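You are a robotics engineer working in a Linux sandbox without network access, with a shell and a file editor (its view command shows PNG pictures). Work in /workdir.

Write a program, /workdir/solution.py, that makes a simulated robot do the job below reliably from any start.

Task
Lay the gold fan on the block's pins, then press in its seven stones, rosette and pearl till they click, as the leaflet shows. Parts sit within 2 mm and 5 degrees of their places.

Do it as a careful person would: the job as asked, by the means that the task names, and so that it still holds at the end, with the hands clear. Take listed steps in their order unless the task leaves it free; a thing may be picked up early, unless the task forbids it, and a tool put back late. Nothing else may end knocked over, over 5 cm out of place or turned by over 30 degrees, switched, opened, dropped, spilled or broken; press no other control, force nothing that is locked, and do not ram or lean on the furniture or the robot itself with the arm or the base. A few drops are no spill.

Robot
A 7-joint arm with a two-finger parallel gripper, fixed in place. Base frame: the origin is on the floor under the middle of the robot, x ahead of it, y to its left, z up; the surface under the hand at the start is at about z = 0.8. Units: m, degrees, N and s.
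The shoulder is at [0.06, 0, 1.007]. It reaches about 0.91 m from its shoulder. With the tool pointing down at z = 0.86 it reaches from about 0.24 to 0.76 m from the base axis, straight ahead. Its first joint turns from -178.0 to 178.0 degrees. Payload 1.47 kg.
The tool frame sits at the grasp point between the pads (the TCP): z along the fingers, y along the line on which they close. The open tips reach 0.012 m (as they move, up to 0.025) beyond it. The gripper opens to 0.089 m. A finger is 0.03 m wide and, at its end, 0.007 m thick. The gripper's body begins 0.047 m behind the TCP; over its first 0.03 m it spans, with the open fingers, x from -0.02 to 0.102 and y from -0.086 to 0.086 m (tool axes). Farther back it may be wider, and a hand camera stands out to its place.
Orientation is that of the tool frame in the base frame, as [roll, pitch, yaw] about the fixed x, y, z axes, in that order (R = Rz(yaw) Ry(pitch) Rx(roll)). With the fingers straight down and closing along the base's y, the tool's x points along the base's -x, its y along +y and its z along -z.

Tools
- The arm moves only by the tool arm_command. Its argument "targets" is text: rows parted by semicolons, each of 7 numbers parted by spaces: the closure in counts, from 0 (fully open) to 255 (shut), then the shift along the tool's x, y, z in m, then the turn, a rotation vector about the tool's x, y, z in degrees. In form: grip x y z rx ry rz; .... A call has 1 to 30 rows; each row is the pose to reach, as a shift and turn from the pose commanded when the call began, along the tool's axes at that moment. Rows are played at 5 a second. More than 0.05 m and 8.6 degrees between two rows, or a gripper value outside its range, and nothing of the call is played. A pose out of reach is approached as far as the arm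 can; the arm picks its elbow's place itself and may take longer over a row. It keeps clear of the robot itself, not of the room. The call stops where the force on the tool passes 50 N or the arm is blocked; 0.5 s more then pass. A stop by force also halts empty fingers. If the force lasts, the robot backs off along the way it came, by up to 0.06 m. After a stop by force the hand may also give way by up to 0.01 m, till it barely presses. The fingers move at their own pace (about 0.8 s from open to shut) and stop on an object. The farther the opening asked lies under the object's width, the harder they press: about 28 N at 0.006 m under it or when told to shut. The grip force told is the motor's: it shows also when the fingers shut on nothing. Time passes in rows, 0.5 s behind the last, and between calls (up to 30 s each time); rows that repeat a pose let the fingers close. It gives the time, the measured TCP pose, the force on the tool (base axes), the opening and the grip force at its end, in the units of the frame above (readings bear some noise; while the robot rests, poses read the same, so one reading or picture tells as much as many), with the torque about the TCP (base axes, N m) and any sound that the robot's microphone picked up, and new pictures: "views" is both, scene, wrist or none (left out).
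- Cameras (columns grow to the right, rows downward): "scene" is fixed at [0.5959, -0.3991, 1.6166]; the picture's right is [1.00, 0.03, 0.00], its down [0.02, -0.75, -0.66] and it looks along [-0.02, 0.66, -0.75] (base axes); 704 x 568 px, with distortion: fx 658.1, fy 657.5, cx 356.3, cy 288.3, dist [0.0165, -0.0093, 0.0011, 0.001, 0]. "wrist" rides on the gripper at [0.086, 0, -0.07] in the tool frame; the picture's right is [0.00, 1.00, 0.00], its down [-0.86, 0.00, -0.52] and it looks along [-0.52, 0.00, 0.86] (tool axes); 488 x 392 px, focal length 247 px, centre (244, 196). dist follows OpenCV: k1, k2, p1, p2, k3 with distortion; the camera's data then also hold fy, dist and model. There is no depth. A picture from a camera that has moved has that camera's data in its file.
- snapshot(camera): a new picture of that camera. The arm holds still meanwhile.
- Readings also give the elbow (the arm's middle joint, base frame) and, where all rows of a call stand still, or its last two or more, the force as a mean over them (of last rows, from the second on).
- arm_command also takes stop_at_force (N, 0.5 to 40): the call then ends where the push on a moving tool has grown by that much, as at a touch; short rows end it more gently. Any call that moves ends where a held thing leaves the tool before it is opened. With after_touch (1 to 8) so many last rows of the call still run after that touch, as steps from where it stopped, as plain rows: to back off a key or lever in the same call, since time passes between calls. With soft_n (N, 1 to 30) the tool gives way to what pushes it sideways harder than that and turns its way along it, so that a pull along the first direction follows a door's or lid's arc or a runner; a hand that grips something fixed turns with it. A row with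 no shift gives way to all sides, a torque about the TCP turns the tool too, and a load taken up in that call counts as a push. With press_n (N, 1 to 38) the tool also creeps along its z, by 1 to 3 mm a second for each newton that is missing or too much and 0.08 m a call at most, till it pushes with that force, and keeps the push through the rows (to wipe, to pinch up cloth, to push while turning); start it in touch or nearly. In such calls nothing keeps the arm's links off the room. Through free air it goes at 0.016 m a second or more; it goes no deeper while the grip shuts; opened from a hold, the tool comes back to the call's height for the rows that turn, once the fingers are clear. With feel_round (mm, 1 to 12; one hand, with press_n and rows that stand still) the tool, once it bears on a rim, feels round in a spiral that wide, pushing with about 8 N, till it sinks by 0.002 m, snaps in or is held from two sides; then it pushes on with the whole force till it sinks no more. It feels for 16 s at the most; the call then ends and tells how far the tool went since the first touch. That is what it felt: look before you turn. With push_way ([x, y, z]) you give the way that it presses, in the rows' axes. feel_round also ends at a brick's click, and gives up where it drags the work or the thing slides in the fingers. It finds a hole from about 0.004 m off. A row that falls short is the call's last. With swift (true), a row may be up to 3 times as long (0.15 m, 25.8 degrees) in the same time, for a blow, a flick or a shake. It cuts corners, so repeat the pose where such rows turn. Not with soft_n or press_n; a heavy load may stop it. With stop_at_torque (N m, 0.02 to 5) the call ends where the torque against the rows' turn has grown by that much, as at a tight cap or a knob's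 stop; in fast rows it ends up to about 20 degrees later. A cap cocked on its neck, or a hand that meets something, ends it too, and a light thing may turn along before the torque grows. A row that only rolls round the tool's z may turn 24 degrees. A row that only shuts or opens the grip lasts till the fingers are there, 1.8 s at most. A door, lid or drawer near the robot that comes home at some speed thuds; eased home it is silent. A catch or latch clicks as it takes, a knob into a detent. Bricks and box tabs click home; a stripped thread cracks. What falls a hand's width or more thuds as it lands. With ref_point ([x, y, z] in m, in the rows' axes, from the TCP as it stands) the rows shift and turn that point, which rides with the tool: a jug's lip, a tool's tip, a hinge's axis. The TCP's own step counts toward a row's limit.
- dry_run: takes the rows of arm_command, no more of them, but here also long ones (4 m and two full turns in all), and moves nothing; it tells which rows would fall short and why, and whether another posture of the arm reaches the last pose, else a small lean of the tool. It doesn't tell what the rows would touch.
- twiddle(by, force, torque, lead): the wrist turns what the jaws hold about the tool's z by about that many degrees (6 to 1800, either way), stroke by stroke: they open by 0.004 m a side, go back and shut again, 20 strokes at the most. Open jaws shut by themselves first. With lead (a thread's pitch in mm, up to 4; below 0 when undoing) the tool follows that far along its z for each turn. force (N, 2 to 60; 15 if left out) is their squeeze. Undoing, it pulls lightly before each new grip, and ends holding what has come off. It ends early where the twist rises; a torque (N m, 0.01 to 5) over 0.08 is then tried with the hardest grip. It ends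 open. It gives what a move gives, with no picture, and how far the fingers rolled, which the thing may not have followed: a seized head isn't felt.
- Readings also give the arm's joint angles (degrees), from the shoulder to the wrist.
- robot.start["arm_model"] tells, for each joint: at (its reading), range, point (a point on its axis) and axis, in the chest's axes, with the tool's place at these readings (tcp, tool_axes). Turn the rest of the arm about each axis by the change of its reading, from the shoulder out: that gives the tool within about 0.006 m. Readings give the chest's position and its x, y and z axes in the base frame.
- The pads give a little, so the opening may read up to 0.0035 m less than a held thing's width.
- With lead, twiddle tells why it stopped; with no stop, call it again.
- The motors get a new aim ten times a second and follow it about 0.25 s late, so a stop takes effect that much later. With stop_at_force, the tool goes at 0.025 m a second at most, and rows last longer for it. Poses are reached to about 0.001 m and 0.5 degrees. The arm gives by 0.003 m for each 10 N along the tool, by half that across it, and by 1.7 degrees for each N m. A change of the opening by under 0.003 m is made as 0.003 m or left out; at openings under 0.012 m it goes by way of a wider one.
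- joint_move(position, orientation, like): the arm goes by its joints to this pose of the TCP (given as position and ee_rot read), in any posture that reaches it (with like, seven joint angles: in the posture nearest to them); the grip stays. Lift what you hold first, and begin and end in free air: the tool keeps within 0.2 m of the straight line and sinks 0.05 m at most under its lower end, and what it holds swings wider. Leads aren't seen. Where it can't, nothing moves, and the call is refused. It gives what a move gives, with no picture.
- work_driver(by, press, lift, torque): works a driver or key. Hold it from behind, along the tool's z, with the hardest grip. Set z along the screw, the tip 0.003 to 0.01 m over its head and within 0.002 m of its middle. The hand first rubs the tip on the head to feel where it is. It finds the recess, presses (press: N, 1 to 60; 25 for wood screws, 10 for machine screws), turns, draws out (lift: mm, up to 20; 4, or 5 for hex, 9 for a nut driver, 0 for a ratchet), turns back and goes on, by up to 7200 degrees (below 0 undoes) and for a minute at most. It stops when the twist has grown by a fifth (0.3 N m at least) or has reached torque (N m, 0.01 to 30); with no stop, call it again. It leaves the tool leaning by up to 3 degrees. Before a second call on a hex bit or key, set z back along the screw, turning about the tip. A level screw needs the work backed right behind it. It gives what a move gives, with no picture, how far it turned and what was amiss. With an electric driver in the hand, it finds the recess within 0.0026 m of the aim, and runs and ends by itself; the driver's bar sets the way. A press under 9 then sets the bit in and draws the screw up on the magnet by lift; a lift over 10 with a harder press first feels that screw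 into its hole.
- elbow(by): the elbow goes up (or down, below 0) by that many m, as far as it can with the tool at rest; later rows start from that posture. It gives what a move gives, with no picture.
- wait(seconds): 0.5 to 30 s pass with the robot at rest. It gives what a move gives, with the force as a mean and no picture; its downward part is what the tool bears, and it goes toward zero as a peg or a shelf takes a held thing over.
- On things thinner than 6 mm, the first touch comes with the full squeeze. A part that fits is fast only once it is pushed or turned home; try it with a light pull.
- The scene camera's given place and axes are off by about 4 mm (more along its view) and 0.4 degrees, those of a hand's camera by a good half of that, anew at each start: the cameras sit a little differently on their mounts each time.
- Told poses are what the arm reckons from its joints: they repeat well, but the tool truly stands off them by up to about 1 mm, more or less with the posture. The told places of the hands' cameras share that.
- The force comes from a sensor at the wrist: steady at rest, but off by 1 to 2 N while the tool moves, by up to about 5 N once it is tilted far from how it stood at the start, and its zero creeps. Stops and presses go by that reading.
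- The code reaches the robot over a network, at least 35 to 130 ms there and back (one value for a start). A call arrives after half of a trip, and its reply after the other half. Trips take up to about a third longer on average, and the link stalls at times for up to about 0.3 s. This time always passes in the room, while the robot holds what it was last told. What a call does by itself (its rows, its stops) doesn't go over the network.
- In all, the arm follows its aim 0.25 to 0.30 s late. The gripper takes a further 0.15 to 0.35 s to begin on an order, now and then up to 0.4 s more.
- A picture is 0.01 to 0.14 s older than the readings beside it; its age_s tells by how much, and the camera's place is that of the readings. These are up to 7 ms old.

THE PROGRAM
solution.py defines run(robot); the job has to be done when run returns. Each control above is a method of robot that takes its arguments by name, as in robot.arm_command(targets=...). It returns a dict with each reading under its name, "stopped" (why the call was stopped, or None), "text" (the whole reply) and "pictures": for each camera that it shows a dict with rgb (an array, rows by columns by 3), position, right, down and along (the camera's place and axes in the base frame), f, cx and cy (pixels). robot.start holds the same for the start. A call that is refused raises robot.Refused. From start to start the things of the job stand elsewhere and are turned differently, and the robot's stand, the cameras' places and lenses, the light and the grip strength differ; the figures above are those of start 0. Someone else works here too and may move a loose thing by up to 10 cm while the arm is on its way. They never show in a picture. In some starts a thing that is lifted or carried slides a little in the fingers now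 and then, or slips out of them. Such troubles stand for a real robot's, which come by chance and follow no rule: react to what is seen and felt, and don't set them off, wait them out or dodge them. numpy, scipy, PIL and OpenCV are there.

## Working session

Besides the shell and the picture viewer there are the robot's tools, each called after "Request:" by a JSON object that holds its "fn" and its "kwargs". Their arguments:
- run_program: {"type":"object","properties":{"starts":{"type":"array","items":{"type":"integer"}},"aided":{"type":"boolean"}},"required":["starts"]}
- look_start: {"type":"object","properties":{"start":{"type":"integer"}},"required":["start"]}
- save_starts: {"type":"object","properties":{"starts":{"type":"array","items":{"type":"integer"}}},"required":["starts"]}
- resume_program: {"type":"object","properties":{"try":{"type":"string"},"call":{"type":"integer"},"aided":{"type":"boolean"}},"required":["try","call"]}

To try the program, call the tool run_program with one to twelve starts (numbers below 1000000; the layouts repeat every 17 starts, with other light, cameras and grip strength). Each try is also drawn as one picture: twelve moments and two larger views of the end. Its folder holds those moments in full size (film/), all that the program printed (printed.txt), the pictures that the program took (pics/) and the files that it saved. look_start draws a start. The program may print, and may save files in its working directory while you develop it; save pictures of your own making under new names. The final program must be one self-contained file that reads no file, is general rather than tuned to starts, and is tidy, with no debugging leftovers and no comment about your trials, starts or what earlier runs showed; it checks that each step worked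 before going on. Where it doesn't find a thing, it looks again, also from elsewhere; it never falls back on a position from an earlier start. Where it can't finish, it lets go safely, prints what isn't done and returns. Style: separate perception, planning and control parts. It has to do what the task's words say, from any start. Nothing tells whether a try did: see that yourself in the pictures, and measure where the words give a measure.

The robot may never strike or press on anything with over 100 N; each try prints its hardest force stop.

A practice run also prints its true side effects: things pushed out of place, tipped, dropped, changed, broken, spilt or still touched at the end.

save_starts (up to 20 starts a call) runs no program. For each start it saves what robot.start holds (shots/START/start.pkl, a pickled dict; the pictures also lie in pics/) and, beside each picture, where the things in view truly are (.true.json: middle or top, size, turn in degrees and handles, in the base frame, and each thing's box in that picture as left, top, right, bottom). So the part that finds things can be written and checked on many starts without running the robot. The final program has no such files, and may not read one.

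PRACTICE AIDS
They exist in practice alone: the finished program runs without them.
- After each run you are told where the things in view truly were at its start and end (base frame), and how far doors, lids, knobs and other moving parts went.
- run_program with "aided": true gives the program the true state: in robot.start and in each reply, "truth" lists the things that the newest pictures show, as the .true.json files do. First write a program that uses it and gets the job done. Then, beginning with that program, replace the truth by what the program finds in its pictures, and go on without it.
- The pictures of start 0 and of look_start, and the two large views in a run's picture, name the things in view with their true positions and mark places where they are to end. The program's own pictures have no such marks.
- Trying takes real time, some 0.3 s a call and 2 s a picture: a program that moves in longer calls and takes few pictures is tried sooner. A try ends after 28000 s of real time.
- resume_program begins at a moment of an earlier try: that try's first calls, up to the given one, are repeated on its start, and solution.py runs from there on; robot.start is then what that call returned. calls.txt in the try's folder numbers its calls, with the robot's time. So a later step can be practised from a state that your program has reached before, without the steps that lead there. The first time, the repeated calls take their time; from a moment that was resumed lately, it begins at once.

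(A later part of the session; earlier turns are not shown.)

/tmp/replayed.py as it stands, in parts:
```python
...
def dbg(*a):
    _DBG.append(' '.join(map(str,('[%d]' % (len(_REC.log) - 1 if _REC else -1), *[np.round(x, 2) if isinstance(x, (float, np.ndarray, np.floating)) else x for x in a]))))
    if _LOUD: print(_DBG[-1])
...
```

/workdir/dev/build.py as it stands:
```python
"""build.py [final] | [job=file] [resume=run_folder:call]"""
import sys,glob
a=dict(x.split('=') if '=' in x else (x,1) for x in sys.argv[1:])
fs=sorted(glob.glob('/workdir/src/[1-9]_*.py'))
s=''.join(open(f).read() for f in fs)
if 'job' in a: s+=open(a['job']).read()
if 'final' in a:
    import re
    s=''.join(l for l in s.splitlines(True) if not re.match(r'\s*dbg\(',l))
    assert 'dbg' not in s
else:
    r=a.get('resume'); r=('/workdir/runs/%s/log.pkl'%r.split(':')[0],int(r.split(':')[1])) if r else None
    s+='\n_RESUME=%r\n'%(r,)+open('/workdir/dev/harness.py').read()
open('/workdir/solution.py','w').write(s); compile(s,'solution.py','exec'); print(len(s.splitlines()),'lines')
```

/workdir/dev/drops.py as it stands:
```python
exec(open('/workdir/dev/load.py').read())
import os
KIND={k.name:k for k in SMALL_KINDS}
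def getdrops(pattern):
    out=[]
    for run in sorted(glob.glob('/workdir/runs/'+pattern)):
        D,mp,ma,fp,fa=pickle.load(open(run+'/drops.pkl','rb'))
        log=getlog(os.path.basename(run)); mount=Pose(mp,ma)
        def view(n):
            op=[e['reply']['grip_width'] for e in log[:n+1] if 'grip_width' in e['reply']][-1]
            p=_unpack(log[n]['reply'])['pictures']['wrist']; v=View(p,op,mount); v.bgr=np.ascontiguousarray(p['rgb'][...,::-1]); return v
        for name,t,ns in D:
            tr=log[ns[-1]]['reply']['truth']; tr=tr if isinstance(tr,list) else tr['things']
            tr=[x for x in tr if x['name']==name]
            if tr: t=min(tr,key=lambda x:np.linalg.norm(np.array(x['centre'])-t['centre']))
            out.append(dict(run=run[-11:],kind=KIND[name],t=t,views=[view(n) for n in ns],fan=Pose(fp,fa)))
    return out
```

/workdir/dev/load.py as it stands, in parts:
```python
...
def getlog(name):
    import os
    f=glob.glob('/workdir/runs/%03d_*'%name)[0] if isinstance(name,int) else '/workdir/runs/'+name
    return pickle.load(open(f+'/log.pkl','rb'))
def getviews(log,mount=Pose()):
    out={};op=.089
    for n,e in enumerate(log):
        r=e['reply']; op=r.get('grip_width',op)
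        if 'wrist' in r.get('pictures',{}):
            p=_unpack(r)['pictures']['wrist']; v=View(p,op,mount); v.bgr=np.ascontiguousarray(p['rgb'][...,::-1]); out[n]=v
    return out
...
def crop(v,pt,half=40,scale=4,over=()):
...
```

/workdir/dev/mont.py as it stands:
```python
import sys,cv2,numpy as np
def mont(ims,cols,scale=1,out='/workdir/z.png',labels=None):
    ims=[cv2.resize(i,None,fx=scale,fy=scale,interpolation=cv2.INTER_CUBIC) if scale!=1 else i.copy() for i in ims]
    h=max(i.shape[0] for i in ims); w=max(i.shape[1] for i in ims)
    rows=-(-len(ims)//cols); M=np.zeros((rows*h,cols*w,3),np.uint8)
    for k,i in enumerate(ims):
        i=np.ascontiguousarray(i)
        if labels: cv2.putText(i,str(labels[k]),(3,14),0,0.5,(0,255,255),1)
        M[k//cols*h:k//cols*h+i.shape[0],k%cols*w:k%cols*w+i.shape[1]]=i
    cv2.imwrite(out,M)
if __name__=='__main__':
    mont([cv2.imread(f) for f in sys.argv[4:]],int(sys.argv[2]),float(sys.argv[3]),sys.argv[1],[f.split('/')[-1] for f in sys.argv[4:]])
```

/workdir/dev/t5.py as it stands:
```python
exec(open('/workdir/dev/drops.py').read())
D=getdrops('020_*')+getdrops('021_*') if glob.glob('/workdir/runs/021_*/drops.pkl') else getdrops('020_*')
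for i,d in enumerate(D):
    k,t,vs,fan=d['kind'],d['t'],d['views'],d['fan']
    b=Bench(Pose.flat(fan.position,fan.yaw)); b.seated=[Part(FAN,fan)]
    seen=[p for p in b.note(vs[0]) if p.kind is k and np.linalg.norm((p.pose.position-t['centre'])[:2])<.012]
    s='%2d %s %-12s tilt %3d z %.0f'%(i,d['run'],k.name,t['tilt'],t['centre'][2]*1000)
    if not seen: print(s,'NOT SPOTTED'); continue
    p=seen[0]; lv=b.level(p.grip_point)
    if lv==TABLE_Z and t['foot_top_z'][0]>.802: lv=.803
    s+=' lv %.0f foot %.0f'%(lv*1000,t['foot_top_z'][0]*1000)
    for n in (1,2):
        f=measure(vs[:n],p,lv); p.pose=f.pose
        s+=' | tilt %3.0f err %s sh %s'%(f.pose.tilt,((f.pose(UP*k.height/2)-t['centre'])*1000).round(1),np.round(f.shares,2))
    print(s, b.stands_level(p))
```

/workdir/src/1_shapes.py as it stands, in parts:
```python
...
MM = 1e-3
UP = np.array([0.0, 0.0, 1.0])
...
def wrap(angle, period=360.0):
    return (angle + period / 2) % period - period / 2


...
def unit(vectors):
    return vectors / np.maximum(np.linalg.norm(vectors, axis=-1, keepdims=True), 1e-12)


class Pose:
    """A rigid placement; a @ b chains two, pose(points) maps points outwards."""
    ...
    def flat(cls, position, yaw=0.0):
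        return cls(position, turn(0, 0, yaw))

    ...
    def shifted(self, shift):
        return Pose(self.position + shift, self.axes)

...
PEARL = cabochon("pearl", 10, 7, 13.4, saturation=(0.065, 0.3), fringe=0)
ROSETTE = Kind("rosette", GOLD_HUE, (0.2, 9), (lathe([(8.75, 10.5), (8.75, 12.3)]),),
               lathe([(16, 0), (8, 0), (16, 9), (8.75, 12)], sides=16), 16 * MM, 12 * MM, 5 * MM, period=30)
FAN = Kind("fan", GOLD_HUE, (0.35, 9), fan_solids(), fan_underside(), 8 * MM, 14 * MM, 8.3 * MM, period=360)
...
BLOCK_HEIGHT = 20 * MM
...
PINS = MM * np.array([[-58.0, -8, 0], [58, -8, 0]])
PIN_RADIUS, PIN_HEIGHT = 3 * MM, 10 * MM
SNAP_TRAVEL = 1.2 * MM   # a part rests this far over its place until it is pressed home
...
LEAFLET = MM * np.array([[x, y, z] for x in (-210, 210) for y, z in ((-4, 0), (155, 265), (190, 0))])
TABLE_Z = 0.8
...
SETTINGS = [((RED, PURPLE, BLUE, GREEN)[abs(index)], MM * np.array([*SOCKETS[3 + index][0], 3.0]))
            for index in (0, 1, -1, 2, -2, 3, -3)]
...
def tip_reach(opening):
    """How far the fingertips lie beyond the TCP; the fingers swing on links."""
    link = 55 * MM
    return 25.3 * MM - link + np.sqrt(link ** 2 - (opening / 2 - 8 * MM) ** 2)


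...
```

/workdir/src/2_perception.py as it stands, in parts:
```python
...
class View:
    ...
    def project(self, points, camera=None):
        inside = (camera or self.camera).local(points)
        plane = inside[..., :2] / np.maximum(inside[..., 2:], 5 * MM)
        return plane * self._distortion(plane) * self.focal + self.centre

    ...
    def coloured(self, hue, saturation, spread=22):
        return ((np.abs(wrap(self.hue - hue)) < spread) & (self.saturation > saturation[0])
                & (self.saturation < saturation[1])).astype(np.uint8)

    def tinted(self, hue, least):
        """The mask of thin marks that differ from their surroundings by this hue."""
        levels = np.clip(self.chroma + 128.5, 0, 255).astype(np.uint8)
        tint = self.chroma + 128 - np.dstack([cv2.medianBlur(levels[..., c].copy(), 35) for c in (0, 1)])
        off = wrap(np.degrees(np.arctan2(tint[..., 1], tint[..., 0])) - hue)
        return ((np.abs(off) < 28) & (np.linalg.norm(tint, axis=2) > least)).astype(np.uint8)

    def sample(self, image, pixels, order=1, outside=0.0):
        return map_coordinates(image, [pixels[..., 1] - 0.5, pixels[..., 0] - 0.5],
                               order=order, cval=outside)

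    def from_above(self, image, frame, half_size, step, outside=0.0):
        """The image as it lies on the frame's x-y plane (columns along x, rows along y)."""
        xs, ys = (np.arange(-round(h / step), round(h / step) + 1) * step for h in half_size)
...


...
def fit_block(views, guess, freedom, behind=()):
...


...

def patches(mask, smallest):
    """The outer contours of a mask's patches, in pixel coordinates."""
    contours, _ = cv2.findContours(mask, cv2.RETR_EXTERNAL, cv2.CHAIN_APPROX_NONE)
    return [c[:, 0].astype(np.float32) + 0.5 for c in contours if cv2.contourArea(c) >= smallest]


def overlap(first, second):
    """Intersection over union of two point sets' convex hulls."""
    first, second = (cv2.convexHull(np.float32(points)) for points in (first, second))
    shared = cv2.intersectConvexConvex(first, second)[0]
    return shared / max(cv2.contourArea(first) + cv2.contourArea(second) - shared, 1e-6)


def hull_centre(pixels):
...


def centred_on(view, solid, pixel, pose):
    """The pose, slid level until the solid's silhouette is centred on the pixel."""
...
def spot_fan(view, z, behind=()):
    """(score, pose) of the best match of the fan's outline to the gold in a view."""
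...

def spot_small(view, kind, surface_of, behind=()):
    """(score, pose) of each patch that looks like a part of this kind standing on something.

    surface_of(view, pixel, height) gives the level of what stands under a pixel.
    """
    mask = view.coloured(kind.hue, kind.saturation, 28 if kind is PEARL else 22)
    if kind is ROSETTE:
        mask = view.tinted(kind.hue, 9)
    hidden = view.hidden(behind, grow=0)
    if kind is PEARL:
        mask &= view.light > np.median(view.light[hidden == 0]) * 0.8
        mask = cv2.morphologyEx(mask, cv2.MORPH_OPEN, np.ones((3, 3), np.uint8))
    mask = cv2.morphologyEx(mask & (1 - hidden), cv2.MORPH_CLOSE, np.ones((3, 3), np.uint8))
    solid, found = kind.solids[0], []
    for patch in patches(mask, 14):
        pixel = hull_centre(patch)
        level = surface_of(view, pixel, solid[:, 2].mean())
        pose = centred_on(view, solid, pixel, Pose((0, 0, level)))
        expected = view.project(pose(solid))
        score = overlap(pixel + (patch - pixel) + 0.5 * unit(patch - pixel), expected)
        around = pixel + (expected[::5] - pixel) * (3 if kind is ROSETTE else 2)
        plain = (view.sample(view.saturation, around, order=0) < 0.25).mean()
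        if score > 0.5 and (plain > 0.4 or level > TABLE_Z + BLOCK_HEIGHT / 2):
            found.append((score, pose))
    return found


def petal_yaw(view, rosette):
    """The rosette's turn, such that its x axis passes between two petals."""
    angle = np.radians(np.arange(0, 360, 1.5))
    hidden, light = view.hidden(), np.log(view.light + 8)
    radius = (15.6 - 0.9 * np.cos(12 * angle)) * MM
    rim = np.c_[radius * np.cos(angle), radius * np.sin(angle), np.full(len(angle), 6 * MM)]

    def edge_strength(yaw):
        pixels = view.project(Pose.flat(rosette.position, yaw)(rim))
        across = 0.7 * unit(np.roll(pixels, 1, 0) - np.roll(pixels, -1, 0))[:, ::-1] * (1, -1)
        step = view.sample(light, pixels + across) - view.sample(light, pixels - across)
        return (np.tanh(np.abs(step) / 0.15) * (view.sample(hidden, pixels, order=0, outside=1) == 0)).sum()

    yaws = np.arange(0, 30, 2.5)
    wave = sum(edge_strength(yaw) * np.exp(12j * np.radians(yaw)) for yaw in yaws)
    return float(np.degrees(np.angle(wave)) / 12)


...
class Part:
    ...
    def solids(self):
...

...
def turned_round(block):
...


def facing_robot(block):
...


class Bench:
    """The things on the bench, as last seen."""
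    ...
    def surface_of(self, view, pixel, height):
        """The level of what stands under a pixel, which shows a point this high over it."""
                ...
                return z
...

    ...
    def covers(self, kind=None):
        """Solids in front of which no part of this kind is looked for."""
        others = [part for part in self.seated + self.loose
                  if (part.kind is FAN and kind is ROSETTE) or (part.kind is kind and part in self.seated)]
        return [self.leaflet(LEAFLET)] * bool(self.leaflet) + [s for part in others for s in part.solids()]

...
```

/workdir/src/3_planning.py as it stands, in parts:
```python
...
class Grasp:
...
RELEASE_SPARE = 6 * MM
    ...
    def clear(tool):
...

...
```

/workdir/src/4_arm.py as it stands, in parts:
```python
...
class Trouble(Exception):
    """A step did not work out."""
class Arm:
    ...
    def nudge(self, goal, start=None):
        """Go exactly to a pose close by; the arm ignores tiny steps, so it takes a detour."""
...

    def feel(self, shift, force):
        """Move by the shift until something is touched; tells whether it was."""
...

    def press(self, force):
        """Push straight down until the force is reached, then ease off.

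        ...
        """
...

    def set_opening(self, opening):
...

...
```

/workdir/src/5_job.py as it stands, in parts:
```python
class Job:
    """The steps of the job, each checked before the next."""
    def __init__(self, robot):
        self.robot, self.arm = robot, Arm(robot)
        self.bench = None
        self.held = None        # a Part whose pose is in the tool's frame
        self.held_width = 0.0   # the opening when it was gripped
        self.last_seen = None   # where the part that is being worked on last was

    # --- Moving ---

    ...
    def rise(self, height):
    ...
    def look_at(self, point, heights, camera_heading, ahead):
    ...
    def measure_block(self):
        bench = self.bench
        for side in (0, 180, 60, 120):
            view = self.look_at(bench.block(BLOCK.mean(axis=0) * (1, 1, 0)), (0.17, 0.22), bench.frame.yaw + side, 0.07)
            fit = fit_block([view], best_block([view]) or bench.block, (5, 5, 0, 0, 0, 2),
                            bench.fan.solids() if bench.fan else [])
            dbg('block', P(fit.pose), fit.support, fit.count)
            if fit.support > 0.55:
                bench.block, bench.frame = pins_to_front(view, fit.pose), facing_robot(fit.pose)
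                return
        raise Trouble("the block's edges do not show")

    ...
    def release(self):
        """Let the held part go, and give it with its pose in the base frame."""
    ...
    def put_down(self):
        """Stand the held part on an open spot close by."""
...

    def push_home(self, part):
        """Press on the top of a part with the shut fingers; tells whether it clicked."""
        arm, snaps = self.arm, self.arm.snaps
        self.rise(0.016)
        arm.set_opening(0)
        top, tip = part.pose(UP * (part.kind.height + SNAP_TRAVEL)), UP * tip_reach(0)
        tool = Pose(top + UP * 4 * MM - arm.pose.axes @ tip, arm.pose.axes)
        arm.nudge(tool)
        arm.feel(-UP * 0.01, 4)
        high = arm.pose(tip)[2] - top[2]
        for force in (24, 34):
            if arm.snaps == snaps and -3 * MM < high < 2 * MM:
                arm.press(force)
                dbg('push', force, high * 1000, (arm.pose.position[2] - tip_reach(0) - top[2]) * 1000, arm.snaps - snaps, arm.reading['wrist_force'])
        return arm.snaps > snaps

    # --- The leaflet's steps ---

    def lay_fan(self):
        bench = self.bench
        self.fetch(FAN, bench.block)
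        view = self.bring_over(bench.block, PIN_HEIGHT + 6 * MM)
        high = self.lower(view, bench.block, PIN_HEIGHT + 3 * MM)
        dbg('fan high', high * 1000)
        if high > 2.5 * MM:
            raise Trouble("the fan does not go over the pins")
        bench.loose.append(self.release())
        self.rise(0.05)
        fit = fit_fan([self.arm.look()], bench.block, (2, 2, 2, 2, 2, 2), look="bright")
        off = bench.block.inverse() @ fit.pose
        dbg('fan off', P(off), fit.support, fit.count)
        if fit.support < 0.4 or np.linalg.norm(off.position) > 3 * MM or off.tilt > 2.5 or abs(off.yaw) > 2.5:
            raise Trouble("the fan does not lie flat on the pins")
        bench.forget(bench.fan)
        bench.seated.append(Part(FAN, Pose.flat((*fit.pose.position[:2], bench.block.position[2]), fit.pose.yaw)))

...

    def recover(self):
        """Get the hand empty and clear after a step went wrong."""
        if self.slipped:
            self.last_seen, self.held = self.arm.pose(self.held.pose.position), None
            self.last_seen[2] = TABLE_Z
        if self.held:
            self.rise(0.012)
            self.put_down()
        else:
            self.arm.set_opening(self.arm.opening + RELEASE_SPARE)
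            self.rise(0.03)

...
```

```bash
cd /workdir; python3 - <<'EOF'
p='src/2_perception.py'; s=open(p).read()
s=s.replace("return [self.leaflet(LEAFLET)] * bool(self.leaflet) + [s for part in others for s in part.solids()]","return [s for part in others for s in part.solids()] + ([self.leaflet(LEAFLET)] if self.leaflet else [])")
open(p,'w').write(s)
EOF
python3 dev/t5.py; cat /tmp/o1.txt
```

```text
 0 020_start24 red stone    tilt   0 z 808 lv 800 foot 800 | tilt   0 err [-0.1  0.8  0. ] sh [0.96] | tilt   0 err [-0.   0.8  0. ] sh [0.95 0.94] True
 1 020_start24 purple stone tilt   0 z 808 lv 800 foot 800 | tilt   0 err [ 0.  -0.1 -0.3] sh [0.86] | tilt   0 err [-0.1 -0.1 -0.3] sh [0.88 0.59] True
 2 020_start24 purple stone tilt  90 z 808 NOT SPOTTED
 3 020_start24 blue stone   tilt   0 z 832 lv 824 foot 824 | tilt   0 err [ 0.4  0.5 -0.6] sh [0.8] | tilt   0 err [ 0.5  0.5 -0.6] sh [0.83 0.69] True
 4 020_start24 blue stone   tilt   0 z 832 lv 824 foot 824 | tilt   0 err [-0.4 -0.2 -0.6] sh [0.75] | tilt   0 err [-0.3 -0.2 -0.6] sh [0.78 0.73] True
 5 020_start24 green stone  tilt  90 z 827 lv 820 foot 818 | tilt  90 err [-0.3  1.1 -0.5] sh [0.92] | tilt  90 err [-0.2  1.1 -0.5] sh [0.92 0.9 ] False
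 6 020_start24 green stone  tilt  90 z 827 lv 820 foot 818 | tilt  90 err [-0.3  0.5 -0.5] sh [0.97] | tilt  90 err [-0.3  0.5 -0.5] sh [0.94 0.94] False
 7 020_start24 rosette      tilt   8 z 828 lv 824 foot 819 | tilt   0 err [0.1 0.  2. ] sh [0.84] | tilt   0 err [-0. -0.  2.] sh [1.   0.49] False
 8 020_start24 pearl        tilt   0 z 841 lv 829 foot 834 | tilt   0 err [ 0.3  0.3 -5.3] sh [0.64] | tilt 180 err [ 0.8  0.9 -5.3] sh [0.97 0.81] False
 9 020_start25 red stone    tilt   0 z 808 lv 800 foot 800 | tilt   0 err [-0.   0.1  0. ] sh [0.95] | tilt   0 err [-0.1  0.2  0. ] sh [0.97 0.72] True
10 020_start25 purple stone tilt   0 z 808 lv 800 foot 800 | tilt   0 err [-0.2 -0.1 -0.3] sh [0.85] | tilt   0 err [-0.2  0.1 -0.3] sh [0.79 0.36] True
11 020_start25 blue stone   tilt   0 z 832 lv 824 foot 824 | tilt   0 err [ 0.3 -0.1 -0.6] sh [0.7] | tilt   0 err [ 0.4  0.  -0.6] sh [0.8  0.81] True
12 020_start25 blue stone   tilt   0 z 810 lv 803 foot 803 | tilt   0 err [ 0.3 -0.2  0.3] sh [0.9] | tilt   0 err [ 0.3 -0.3  0.3] sh [0.91 0.92] False
13 020_start25 green stone  tilt  90 z 807 lv 800 foot 800 | tilt  90 err [ 0.5 -0.5 -0.5] sh [0.93] | tilt  90 err [ 0.5 -0.4 -0.5] sh [0.87 0.87] False
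14 020_start25 green stone  tilt  90 z 807 lv 800 foot 799 | tilt  90 err [-0.5 -0.2 -0.5] sh [0.66] | tilt  90 err [-0.7 -0.2 -0.5] sh [0.66 0.67] False
15 020_start25 rosette      tilt   0 z 806 lv 800 foot 800 | tilt   0 err [-0.1  0.1  0. ] sh [1.] | tilt   0 err [-0.1  0.1  0. ] sh [1.   0.92] True
16 020_start25 pearl        tilt  90 z 807 lv 800 foot 799 | tilt  90 err [ 0.3 -0.1  0. ] sh [0.64] | tilt  90 err [ 0.2 -0.1  0. ] sh [0.71 0.43] False
17 020_start32 red stone    tilt 180 z 808 lv 800 foot 800 | tilt  90 err [-2.1  1.7  1.5] sh [0.54] | tilt 180 err [-0.9  1.2  0. ] sh [0.79 0.66] False
18 020_start32 purple stone tilt   0 z 811 lv 803 foot 803 | tilt   0 err [-0.8  0.9 -0.3] sh [0.95] | tilt   0 err [-0.7  1.  -0.3] sh [0.94 0.97] False
19 020_start32 purple stone tilt   0 z 831 lv 824 foot 823 | tilt   0 err [-0.6  1.4  0.7] sh [0.97] | tilt   0 err [-0.6  1.4  0.7] sh [0.96 0.67] True
20 020_start32 blue stone   tilt   0 z 807 lv 800 foot 800 | tilt   0 err [0.3 0.9 0.3] sh [1.] | tilt   0 err [0.3 1.  0.3] sh [1.   0.72] True
21 020_start32 green stone  tilt   0 z 810 lv 803 foot 803 | tilt   0 err [-0.   1.4  0. ] sh [0.93] | tilt   0 err [0.  1.4 0. ] sh [0.92 0.9 ] False
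22 020_start32 green stone  tilt   0 z 810 lv 803 foot 803 | tilt   0 err [0.1 1.  0. ] sh [1.] | tilt   0 err [0.1 1.  0. ] sh [1.   0.85] False
23 020_start32 rosette      tilt  35 z 834 lv 824 foot 816 | tilt  52 err [-2.8 -6.   0.4] sh [0.94] | tilt  54 err [-2.7 -6.   2.5] sh [0.93 0.2 ] False
24 020_start32 pearl        tilt  90 z 830 lv 824 foot 820 | tilt  90 err [-0.3  1.4  1. ] sh [0.87] | tilt  90 err [-0.4  1.4  1. ] sh [0.87 0.78] False
25 020_start33 red stone    tilt   0 z 808 lv 800 foot 800 | tilt   0 err [-1.1 -0.4  0. ] sh [0.86] | tilt   0 err [-1.2 -0.4  0. ] sh [0.87 0.71] True
26 020_start33 purple stone tilt  12 z 829 lv 824 foot 820 | tilt   0 err [-0.9 -0.7  2.7] sh [0.7] | tilt   0 err [-1.  -0.8  2.7] sh [0.82 0.64] True
27 020_start33 purple stone tilt   0 z 831 lv 824 foot 823 | tilt   0 err [-0.4 -0.7  0.7] sh [0.97] | tilt   0 err [-0.4 -0.7  0.7] sh [0.97 0.75] True
28 020_start33 blue stone   tilt   0 z 810 lv 803 foot 803 | tilt   0 err [-1.  -0.6  0.3] sh [0.85] | tilt   0 err [-1.  -0.6  0.3] sh [0.82 0.79] False
29 020_start33 blue stone   tilt  90 z 808 lv 800 foot 797 | tilt  90 err [-1.1 -1.  -0.5] sh [0.99] | tilt  90 err [-1.1 -1.  -0.5] sh [0.99 0.8 ] False
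30 020_start33 green stone  tilt   0 z 810 lv 803 foot 803 | tilt   0 err [-0.7 -0.6  0. ] sh [0.93] | tilt   0 err [-0.7 -0.6  0. ] sh [0.93 0.88] False
31 020_start33 rosette      tilt   0 z 809 lv 803 foot 803 | tilt   0 err [-0.6 -1.   0. ] sh [1.] | tilt   0 err [-0.6 -1.   0. ] sh [1.   0.82] False
32 020_start33 pearl        tilt   0 z 807 lv 800 foot 800 | tilt   0 err [-0.9 -1.2 -0.3] sh [0.88] | tilt   0 err [-0.9 -1.1 -0.3] sh [0.85 0.81] True
ODD 019_start21 green stone 1 [ 0.12 -0.09  1.61] 0.0 0.8793103448275862 [np.float64(0.8793103448275862)]
ODD 019_start21 green stone 2 [ 0.02 -0.01  1.61] 0.0 0.8715596330275229 [np.float64(0.9310344827586207), np.float64(0.803921568627451)]
ODD 019_start27 rosette 1 [-0.18 -0.4  -1.45] 0.0 1.0 [np.float64(1.0)]
ODD 019_start27 rosette 2 [-0.21 -0.37 -1.45] 0.0 1.0 [np.float64(1.0), np.float64(1.0)]
ODD 019_start29 purple stone 1 [-0.06 -0.15  2.07] 0.0 0.9736842105263158 [np.float64(0.9736842105263158)]
ODD 019_start29 purple stone 2 [-0.16 -0.06  2.07] 0.0 0.8014705882352942 [np.float64(0.8947368421052632), np.float64(0.6833333333333333)]
ODD 019_start30 fan 2 [ 0.01 -0.01 -0.18] 0.251055032089076 0.5933456561922366 [np.float64(0.9868421052631579), np.float64(0.08860759493670886)]
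ODD 019_start31 green stone 1 [ 0.6  -0.04  1.44] 0.0 0.7142857142857143 [np.float64(0.7142857142857143)]
ODD 018_start19 purple stone 1 [-0.06 -0.11  1.68] 0.0 0.9166666666666666 [np.float64(0.9166666666666666)]
ODD 018_start19 purple stone 2 [-0.15 -0.05  1.68] 0.0 0.9420289855072463 [np.float64(0.9444444444444444), np.float64(0.9393939393939394)]
ODD 018_start19 rosette 1 [-0.03 -0.39 -1.48] 0.0 1.0 [np.float64(1.0)]
ODD 018_start19 rosette 2 [-0.06 -0.35 -1.48] 0.0 1.0 [np.float64(1.0), np.float64(1.0)]
ODD 018_start20 blue stone 2 [-0.15 -0.07  0.75] 0.0 0.49586776859504134 [np.float64(0.9230769230769231), np.float64(0.0)]
ODD 018_start20 rosette 1 [-0.42  0.22 -1.81] 0.0 1.0 [np.float64(1.0)]
ODD 018_start20 rosette 2 [-0.38  0.17 -1.81] 0.0 0.9424460431654677 [np.float64(1.0), np.float64(0.8666666666666667)]
ODD 018_start22 rosette 1 [-0.38 -0.17 -1.8 ] 0.0 1.0 [np.float64(1.0)]
ODD 018_start22 rosette 2 [-0.36 -0.16 -1.8 ] 0.0 1.0 [np.float64(1.0), np.float64(1.0)]
ODD 018_start23 fan 2 [ 0.   -0.    0.38] 0.16541534191520005 0.5354166666666667 [np.float64(0.9884615384615385), np.float64(0.0)]
ODD 018_start23 green stone 1 [0.48 0.13 1.45] 0.0 0.7368421052631579 [np.float64(0.7368421052631579)]
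('blue stone', 0) 30 mean [-0.14  0.01 -0.25  0.2   0.63  0.    0.  ] sd [0.18 0.04 0.06] minsup 0.5
('blue stone', 1) 34 mean [-0.12 -0.11  0.43  0.    0.92  0.92  0.06] sd [0.1  0.15 0.44] minsup 0.72
('blue stone', 2) 34 mean [-0.07 -0.07  0.43  0.    0.89  0.84  0.14] sd [0.09 0.11 0.44] minsup 0.5
('fan', 0) 16 mean [ 0.19 -0.04 -0.25  0.65  0.97  0.    0.  ] sd [0.27 0.18 0.59] minsup 0.89
('fan', 1) 19 mean [ 0.   -0.04 -0.12  0.47  0.99  0.99  0.07] sd [0.1  0.12 0.3 ] minsup 0.94
('fan', 2) 19 mean [ 0.   -0.   -0.12  0.45  0.9   0.82  0.24] sd [0.01 0.   0.3 ] minsup 0.54
('green stone', 0) 30 mean [-0.13  0.01 -0.1   0.18  0.78  0.    0.  ] sd [0.23 0.06 0.1 ] minsup 0.58
('green stone', 1) 31 mean [0.15 0.04 0.89 0.   0.87 0.87 0.07] sd [0.19 0.13 0.51] minsup 0.71
('green stone', 2) 31 mean [ 0.05 -0.02  0.89  0.    0.85  0.79  0.19] sd [0.11 0.06 0.51] minsup 0.65
('pearl', 0) 15 mean [-0.5   0.01 -0.19  0.21  0.62  0.    0.  ] sd [0.28 0.04 0.1 ] minsup 0.18
('pearl', 1) 16 mean [-0.16 -0.07  0.    0.    0.82  0.82  0.11] sd [0.07 0.06 0.32] minsup 0.65
('pearl', 2) 16 mean [-0.15 -0.03  0.    0.    0.76  0.69  0.43] sd [0.04 0.06 0.32] minsup 0.6
('purple stone', 0) 30 mean [ 0.09  0.02 -0.21  0.21  0.63  0.    0.  ] sd [0.2  0.05 0.08] minsup 0.43
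('purple stone', 1) 34 mean [-0.07 -0.07  0.73  0.    0.91  0.91  0.03] sd [0.12 0.18 0.71] minsup 0.76
('purple stone', 2) 34 mean [-0.04 -0.04  0.73  0.    0.87  0.81  0.09] sd [0.1  0.13 0.71] minsup 0.6
('red stone', 0) 15 mean [-0.11  0.03 -0.33  0.24  0.74  0.    0.  ] sd [0.39 0.07 0.11] minsup 0.48
('red stone', 1) 36 mean [-0.05 -0.05  0.69  0.    0.95  0.95  0.04] sd [0.11 0.09 0.43] minsup 0.84
('red stone', 2) 36 mean [ 0.02 -0.04  0.69  0.    0.91  0.86  0.09] sd [0.08 0.06 0.43] minsup 0.68
('rosette', 0) 15 mean [-0.54  0.03 -0.11  0.21  0.83  0.    0.  ] sd [0.19 0.12 0.1 ] minsup 0.62
('rosette', 1) 18 mean [-0.29 -0.12 -1.16  0.    0.99  0.99  0.04] sd [0.15 0.25 0.63] minsup 0.87
('rosette', 2) 18 mean [-0.31 -0.12 -1.16  0.    0.98  0.95  0.07] sd [0.15 0.22 0.63] minsup 0.91
```

```bash
cd /workdir; cat > /tmp/a.py <<'EOF'
exec(open('/workdir/dev/drops.py').read())
D=getdrops('020_*')
ims=[]
for i in (2,7,23,8,26,24):
    d=D[i]
    for v in d['views']: ims.append(crop(v,d['t']['centre'],64,3))
mont(ims,cols=4)
EOF
python3 /tmp/a.py
```

```text
(no output)
```

View /workdir/z.png

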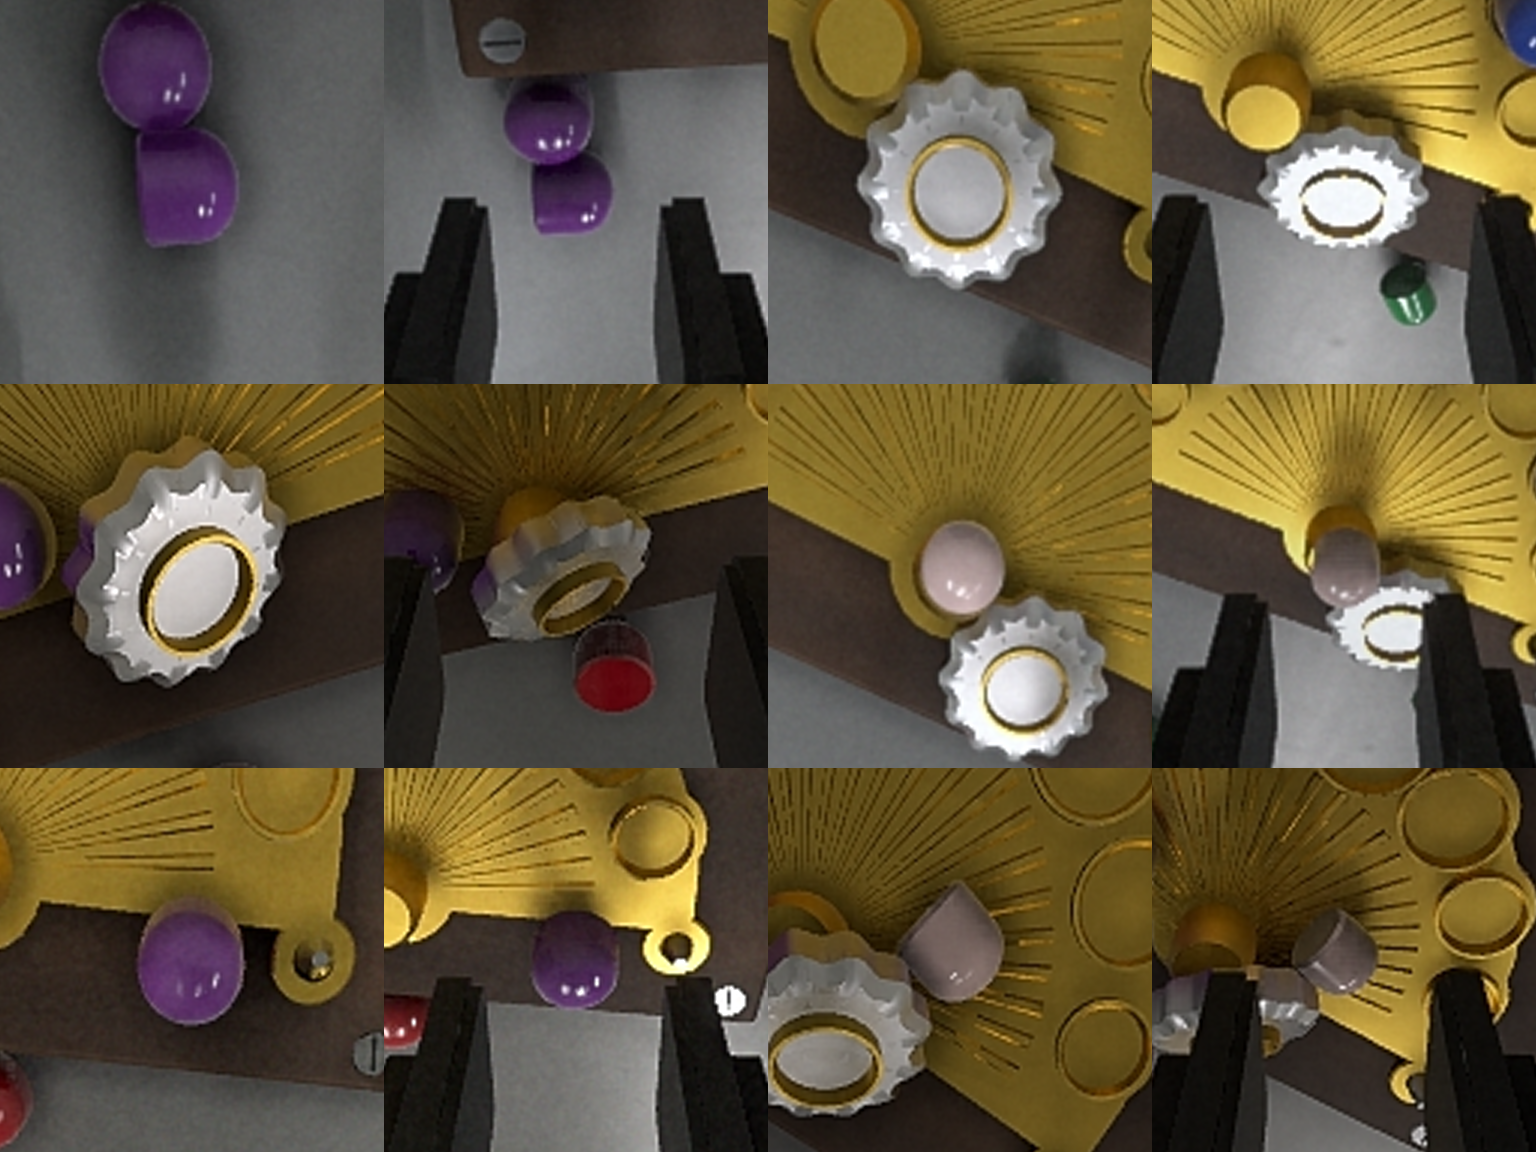

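```bash
cd /workdir; python3 - <<'EOF'
p='src/2_perception.py'; s=open(p).read()
old=s[s.index("def spot_small("):s.index("def petal_yaw(")]
new='''def halves(patch):
    """A patch cut across its longer way; two stones of one colour may touch."""
    offsets = patch - hull_centre(patch)
    side = offsets @ np.linalg.svd(offsets, full_matrices=False)[2][0] > 0
    return patch[side], patch[~side]


def spot_small(view, kind, surface_of, behind=()):
    """(score, pose) of each patch that looks like a part of this kind standing on something.

    surface_of(view, pixel, height) gives the level of what stands under a pixel.
    """
    solid, hidden = kind.solids[0], view.hidden(behind, grow=0)
    mask = view.coloured(kind.hue, kind.saturation, 28 if kind is PEARL else 22)
    if kind is ROSETTE:
        mask = view.tinted(kind.hue, 9)
    if kind is PEARL:
        mask &= view.light > np.median(view.light[hidden == 0]) * 0.8
        mask = cv2.morphologyEx(mask, cv2.MORPH_OPEN, np.ones((3, 3), np.uint8))
    mask = cv2.morphologyEx(mask & (1 - hidden), cv2.MORPH_CLOSE, np.ones((3, 3), np.uint8))

    def match(patch):
        pixel = hull_centre(patch)
        level = surface_of(view, pixel, solid[:, 2].mean())
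        pose = centred_on(view, solid, pixel, Pose((0, 0, level)))
        expected = view.project(pose(solid))

        def plain(times):
            return (view.sample(view.saturation, pixel + (expected - pixel) * times, order=0) < 0.25).mean()

        if level < TABLE_Z + BLOCK_HEIGHT / 2:
            stands_out = plain(3 if kind is ROSETTE else 2) > 0.4
        else:
            stands_out = kind is not ROSETTE or min(plain(0.3), plain(1.4)) > 0.7
        return stands_out * overlap(patch + 0.5 * unit(patch - pixel), expected), pose

    found = []
    for patch in patches(mask, 14, nested=kind is ROSETTE):
        matches = [match(patch)]
        if 0.3 < matches[0][0] < 0.6 and len(patch) > 60 and kind not in (ROSETTE, PEARL):
            pair = [match(half) for half in halves(patch)]
            matches = pair if min(score for score, _ in pair) > 0.65 else matches
        found += [(score, pose) for score, pose in matches if score > 0.5]
    return found


'''
s=s.replace(old,new)
old=s[s.index("def patches("):s.index("def overlap(")]
new='''def patches(mask, smallest):
    """The outer contours of a mask's patches, in pixel coordinates."""
    contours, tree = cv2.findContours(mask, cv2.RETR_CCOMP, cv2.CHAIN_APPROX_NONE)
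    return [contour[:, 0].astype(np.float32) + 0.5 for index, contour in enumerate(contours)
            if tree[0, index, 3] < 0 and cv2.contourArea(contour) >= smallest]


'''
s=s.replace(old,new).replace("patches(mask, 14, nested=kind is ROSETTE)","patches(mask, 14)")
s=s.replace('''        others = [part for part in self.seated + self.loose
                  if (part.kind is FAN and kind is ROSETTE) or (part.kind is kind and part in self.seated)]
''','''        others = [part for part in self.seated if part.kind is kind]
        others += [part for part in self.loose if part.kind is FAN and kind is ROSETTE]
''')
open(p,'w').write(s)
EOF
python3 dev/t5.py | sed -n '3p;8p;24p'
cat > dev/t6.py <<'EOF'
# false rosettes on the seated fan, and split blobs, over all views of normal runs
exec(open('/workdir/dev/load.py').read())
import os,re
ims=[];labs=[];nv=0
for run in sorted(glob.glob('/workdir/runs/'+sys.argv[1])):
    txt=open(run+'/dbg.txt').read()
    m=re.findall(r'\[(\d+)\] fan off',txt); bl=re.findall(r'\] block \[([^\]]*)\]',txt)
    if not m: continue
    log=getlog(os.path.basename(run)); V=getviews(log); n0=int(m[-1])
    r=re.findall(r'\[(\d+)\] rosette',txt); n1=int(r[-1]) if r else 10**6
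    x=np.array(bl[-1].split(),float); blk=Pose.flat(x[:3]/1000,x[3])
    if spot_fan(V[n0],.82)[1] is not None:
        f=spot_fan(V[n0],.82)[1]
        if abs(wrap(f.yaw-blk.yaw))>90: blk=turned_round(blk)
    b=Bench(blk); b.seated=[Part(FAN,blk)]
    for n,v in V.items():
        if not n0<=n<=n1: continue
        nv+=1
        for sc,p in spot_small(v,ROSETTE,b.surface_of):
            if p.position[2]>.81 and np.linalg.norm(p.position-v.camera.position)<.55: ims.append(crop(v,p(UP*.011),32,3)); labs.append('%s %d %.2f'%(run[-2:],n,sc))
print(nv,len(ims),labs)
if ims: mont(ims[:32],cols=8,labels=labs[:32])
EOF
python3 dev/t6.py '019_*'
```

```text
 2 020_start24 purple stone tilt  90 z 808 lv 800 foot 797 | tilt  90 err [0.3 0.8 0.5] sh [0.84] | tilt  90 err [0.4 0.8 0.5] sh [0.89 0.69] False
 7 020_start24 rosette      tilt   8 z 828 lv 824 foot 819 | tilt   0 err [0.1 0.  2. ] sh [0.84] | tilt   0 err [-0. -0.  2.] sh [1.   0.49] False
23 020_start32 rosette      tilt  35 z 834 lv 824 foot 816 | tilt  39 err [-0.9  0.7 -0.4] sh [0.95] | tilt  31 err [-1.1  0.9 -0.7] sh [0.87 0.89] False
429 0 []
```

```bash
cd /workdir; grep -h "push" runs/019_*/dbg.txt runs/018_*/dbg.txt | head -30; cat > /tmp/a.py <<'EOF'
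exec(open('/workdir/dev/load.py').read())
import os,re
for run in sorted(glob.glob('/workdir/runs/01[89]_*')):
    txt=open(run+'/dbg.txt').read()
    bl=re.findall(r'\[(\d+)\] block \[([^\]]*)\]',txt)
    log=getlog(os.path.basename(run))[:int(bl[-1][0])+1]; v=getviews(log)[int(bl[-1][0])]
    x=np.array(bl[-1][1].split(),float); blk=facing_robot(fit_block([v],Pose.flat(x[:3]/1000,x[3]),(5,5,0,0,0,2)).pose)
    print(run[-11:],[[round(float(v.from_above(np.log(v.light + 8), pose.shifted(pose.axes @ (pin + UP * PIN_HEIGHT / 2)),(6 * MM, 6 * MM), 0.5 * MM).std()),2) for pin in PINS] for pose in (blk,turned_round(blk))])
EOF
python3 /tmp/a.py
```

```text
[216] push 24 0.48 -0.62 1 [-1.5, -1.7, 3.5]
[215] push 24 -0.12 -1.22 1 [0.3, -1.0, 2.3]
[184] push 24 0.28 -0.72 1 [0.1, -0.5, 1.4]
[187] push 24 0.28 -0.82 1 [-1.1, -1.3, 3.3]
[187] push 24 -0.22 -1.42 1 [0.3, 0.3, 0.7]
[217] push 24 0.38 -0.62 1 [-0.6, -0.7, 1.1]
[227] push 24 -0.32 -1.42 1 [-0.4, -0.1, 1.4]
[203] push 24 0.48 -0.62 1 [-0.6, -0.3, 2.2]
[203] push 24 0.18 -1.12 1 [-0.9, -1.3, 1.4]
[189] push 24 -0.52 -1.62 1 [-0.2, -0.4, 3.4]
[202] push 24 -0.22 -1.42 1 [-1.0, -0.8, 1.2]
[202] push 24 -0.12 -1.32 1 [-0.8, -0.2, 1.2]
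[192] push 24 0.08 -1.12 1 [-0.7, -1.6, 2.7]
[216] push 24 -0.02 -1.32 1 [-1.6, -1.0, 2.7]
[215] push 24 -0.42 -1.52 1 [-0.8, 0.2, 1.6]Traceback (most recent call last):
  File "/tmp/a.py", line 6, in <module>
    log=getlog(os.path.basename(run))[:int(bl[-1][0])+1]; v=getviews(log)[int(bl[-1][0])]
                                           ~~^^^^
IndexError: list index out of range
```

```bash
cd /workdir; sed -i 's/^    log=getlog/    if not bl: continue\n    log=getlog/' /tmp/a.py; python3 /tmp/a.py; head -c 600 runs/019_start24/dbg.txt
```

```text
018_start19 [[0.22, 0.2], [0.08, 0.06]]
018_start20 [[0.24, 0.22], [0.07, 0.07]]
018_start21 [[0.22, 0.22], [0.07, 0.06]]
018_start22 [[0.25, 0.22], [0.06, 0.06]]
018_start23 [[0.23, 0.2], [0.07, 0.06]]
019_start18 [[0.21, 0.2], [0.07, 0.08]]
019_start21 [[0.24, 0.18], [0.07, 0.06]]
019_start24 [[0.19, 0.19], [0.07, 0.06]]
019_start25 [[0.19, 0.24], [0.07, 0.06]]
019_start26 [[0.18, 0.27], [0.06, 0.05]]
019_start27 [[0.2, 0.2], [0.06, 0.05]]
019_start28 [[0.24, 0.21], [0.07, 0.05]]
019_start29 [[0.23, 0.24], [0.07, 0.05]]
019_start30 [[0.18, 0.27], [0.08, 0.04]]
019_start31 [[0.23, 0.2], [0.06, 0.05]]
019_start32 [[0.15, 0.23], [0.08, 0.05]]
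019_start33 [[0.26, 0.21], [0.07, 0.05]]
[13] mount [ 2.86  2.7  -5.67] 0.24 [1.0, 1.0, 0.99] [ 245.33  386.18  800.   -147.38    0.07]
[15] block [455.17 370.64 820.   134.99   0.  ] 0.93 448
[15] leaflet [324.65  20.27 -20.  ] mat [250.95 -78.35 -17.  ] [('fan', 1.0), ('pur', 1.6), ('blu', 1.6), ('gre', 1.4), ('gre', 1.5), ('pea', 1.9), ('red', 1.8), ('pur', 1.5), ('blu', 1.4), ('ros', 0.5)]
[20] fan [ 245.28  386.1   799.84    0.52    0.07 -147.35] 0.94 437 level 800.0
[20] grasp [245.28 386.1  830.6   32.65   0.  ] 28.0 6.0 [ 0.   0.  30.6]
[28] held [-0.84  0.   30.03] -> [-0.36  0.15 29.68] 0.67 1.0 203
[30] fan high 0.92
[33] 
```

```bash
cd /workdir; grep -hE "^\[[0-9]+\] fan \[ *-?[0-9]\.[0-9]* +-?[0-9]\.[0-9]* +-?[0-9]\.[0-9]* *\]" runs/019_*/dbg.txt runs/018_*/dbg.txt | awk '{print $(NF-1), $NF}' | sort -n | head -12; grep -h "Trying" runs/01[5-9]_*/printed.txt | sort | uniq -c
```

```text
0.63 112
0.71 29
0.74 49
0.75 33
0.78 131
0.79 142
0.79 50
0.8 126
0.8 131
0.8 32
0.8 48
0.81 136
      1 Trying again: the arm was stopped: stopped in row 5: the held thing left the tool; the commanded pose is now the measured one.
      1 Trying again: the arm was stopped: stopped in row 6: the held thing left the tool; the commanded pose is now the measured one.
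      3 Trying again: the blue stone is not where it was.
      2 Trying again: the fan is not where it was.
      1 Trying again: the fingers closed to 0 mm instead of on the blue stone.
      1 Trying again: the fingers closed to 0 mm instead of on the green stone.
      6 Trying again: the green stone cannot be gripped where it lies.
      3 Trying again: the green stone is not where it was.
      6 Trying again: the red stone could not be taken up well.
     10 Trying again: there is no room for the hand.
```

```bash
cd /workdir; python3 - <<'EOF'
p='src/5_job.py'; s=open(p).read()
old=s[s.index("    def recover(self):"):]
new='''    # --- When things go wrong ---

    def recover(self):
        """Get the hand empty and clear."""
        if self.slipped:
            self.last_seen, self.held = self.arm.pose(self.held.pose.position), None
            self.last_seen[2] = TABLE_Z
        if self.held:
            self.rise(0.012)
            self.put_down()
        elif self.arm.pose.position[2] < TABLE_Z + 0.09:
            self.arm.set_opening(self.arm.opening + RELEASE_SPARE)
            self.rise(0.03)

    def attempt(self, step):
        """Do a step, beginning it anew after a trouble; tells whether it is done."""
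        for tries in range(10):
            try:
                if tries:
                    self.recover()
                step()
                return True
            except Trouble as trouble:
                print(f"Trouble: {trouble}.")
                dbg('trouble', trouble)
        return False

    def withdraw(self):
        """Set down whatever is still held, right where it is, and lift the hand clear."""
        if self.held and not self.slipped:
            any(self.arm.feel(-UP * 0.06, 3) for _ in range(4))
            self.release()
        self.rise(0.1)


def run(robot):
    job = Job(robot)
    steps = [("looking over the bench", job.survey), ("fan", job.lay_fan)]
    steps += [(kind.name, functools.partial(job.set_part, kind, spot)) for kind, spot in SETTINGS]
    while steps and job.attempt(steps[0][1]):
        steps.pop(0)
    job.attempt(job.withdraw)
    if steps:
        print("Not done: " + ", ".join(name for name, _ in steps) + ".")
    else:
        print("Done: the fan lies on its pins and all nine parts are pressed home.")
'''
s=s.replace(old,new)
s=s.replace('''        self.last_seen = None   # where the part that is being worked on last was
''','''        self.last_seen = None   # where the part that is being worked on last was
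        self.block_sides = itertools.cycle((0, 180, 60, 120))
''')
s=s.replace("        for side in (0, 180, 60, 120):\n            view = self.look_at(bench.block(","        for side in itertools.islice(self.block_sides, 4):\n            view = self.look_at(bench.block(")
s=s.replace('''        if high > 2.5 * MM:
            raise Trouble("the fan does not go over the pins")''','''        if high > 2.5 * MM:
            self.recover()
            self.measure_block()
            raise Trouble("the fan does not go over the pins")''')
old=s[s.index("    def push_home(self, part):"):s.index("    # --- The leaflet's steps ---")]
new='''    def push_home(self, part):
        """Press on the top of a part with the shut fingers; tells whether it is home."""
        arm, snaps = self.arm, self.arm.snaps
        self.rise(0.016)
        arm.set_opening(0)
        top, tip = part.pose(UP * (part.kind.height + SNAP_TRAVEL)), UP * tip_reach(0)
        arm.nudge(Pose(top + UP * 4 * MM - arm.pose.axes @ tip, arm.pose.axes))
        arm.feel(-UP * 0.01, 4)
        high = arm.pose(tip)[2] - top[2]
        if not -2.5 * MM < high < 2 * MM:
            return False
        for force in (24, 34):
            arm.press(force)
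            dbg('push', force, high * 1000, (arm.pose(tip)[2] - top[2]) * 1000, arm.snaps - snaps, arm.reading['wrist_force'])
            if arm.snaps > snaps:
                return True
        return high < -SNAP_TRAVEL / 2   # it was down already

'''
s=s.replace(old,new)
open(p,'w').write(s)
EOF
python3 dev/build.py
```

```text
1684 lines
```

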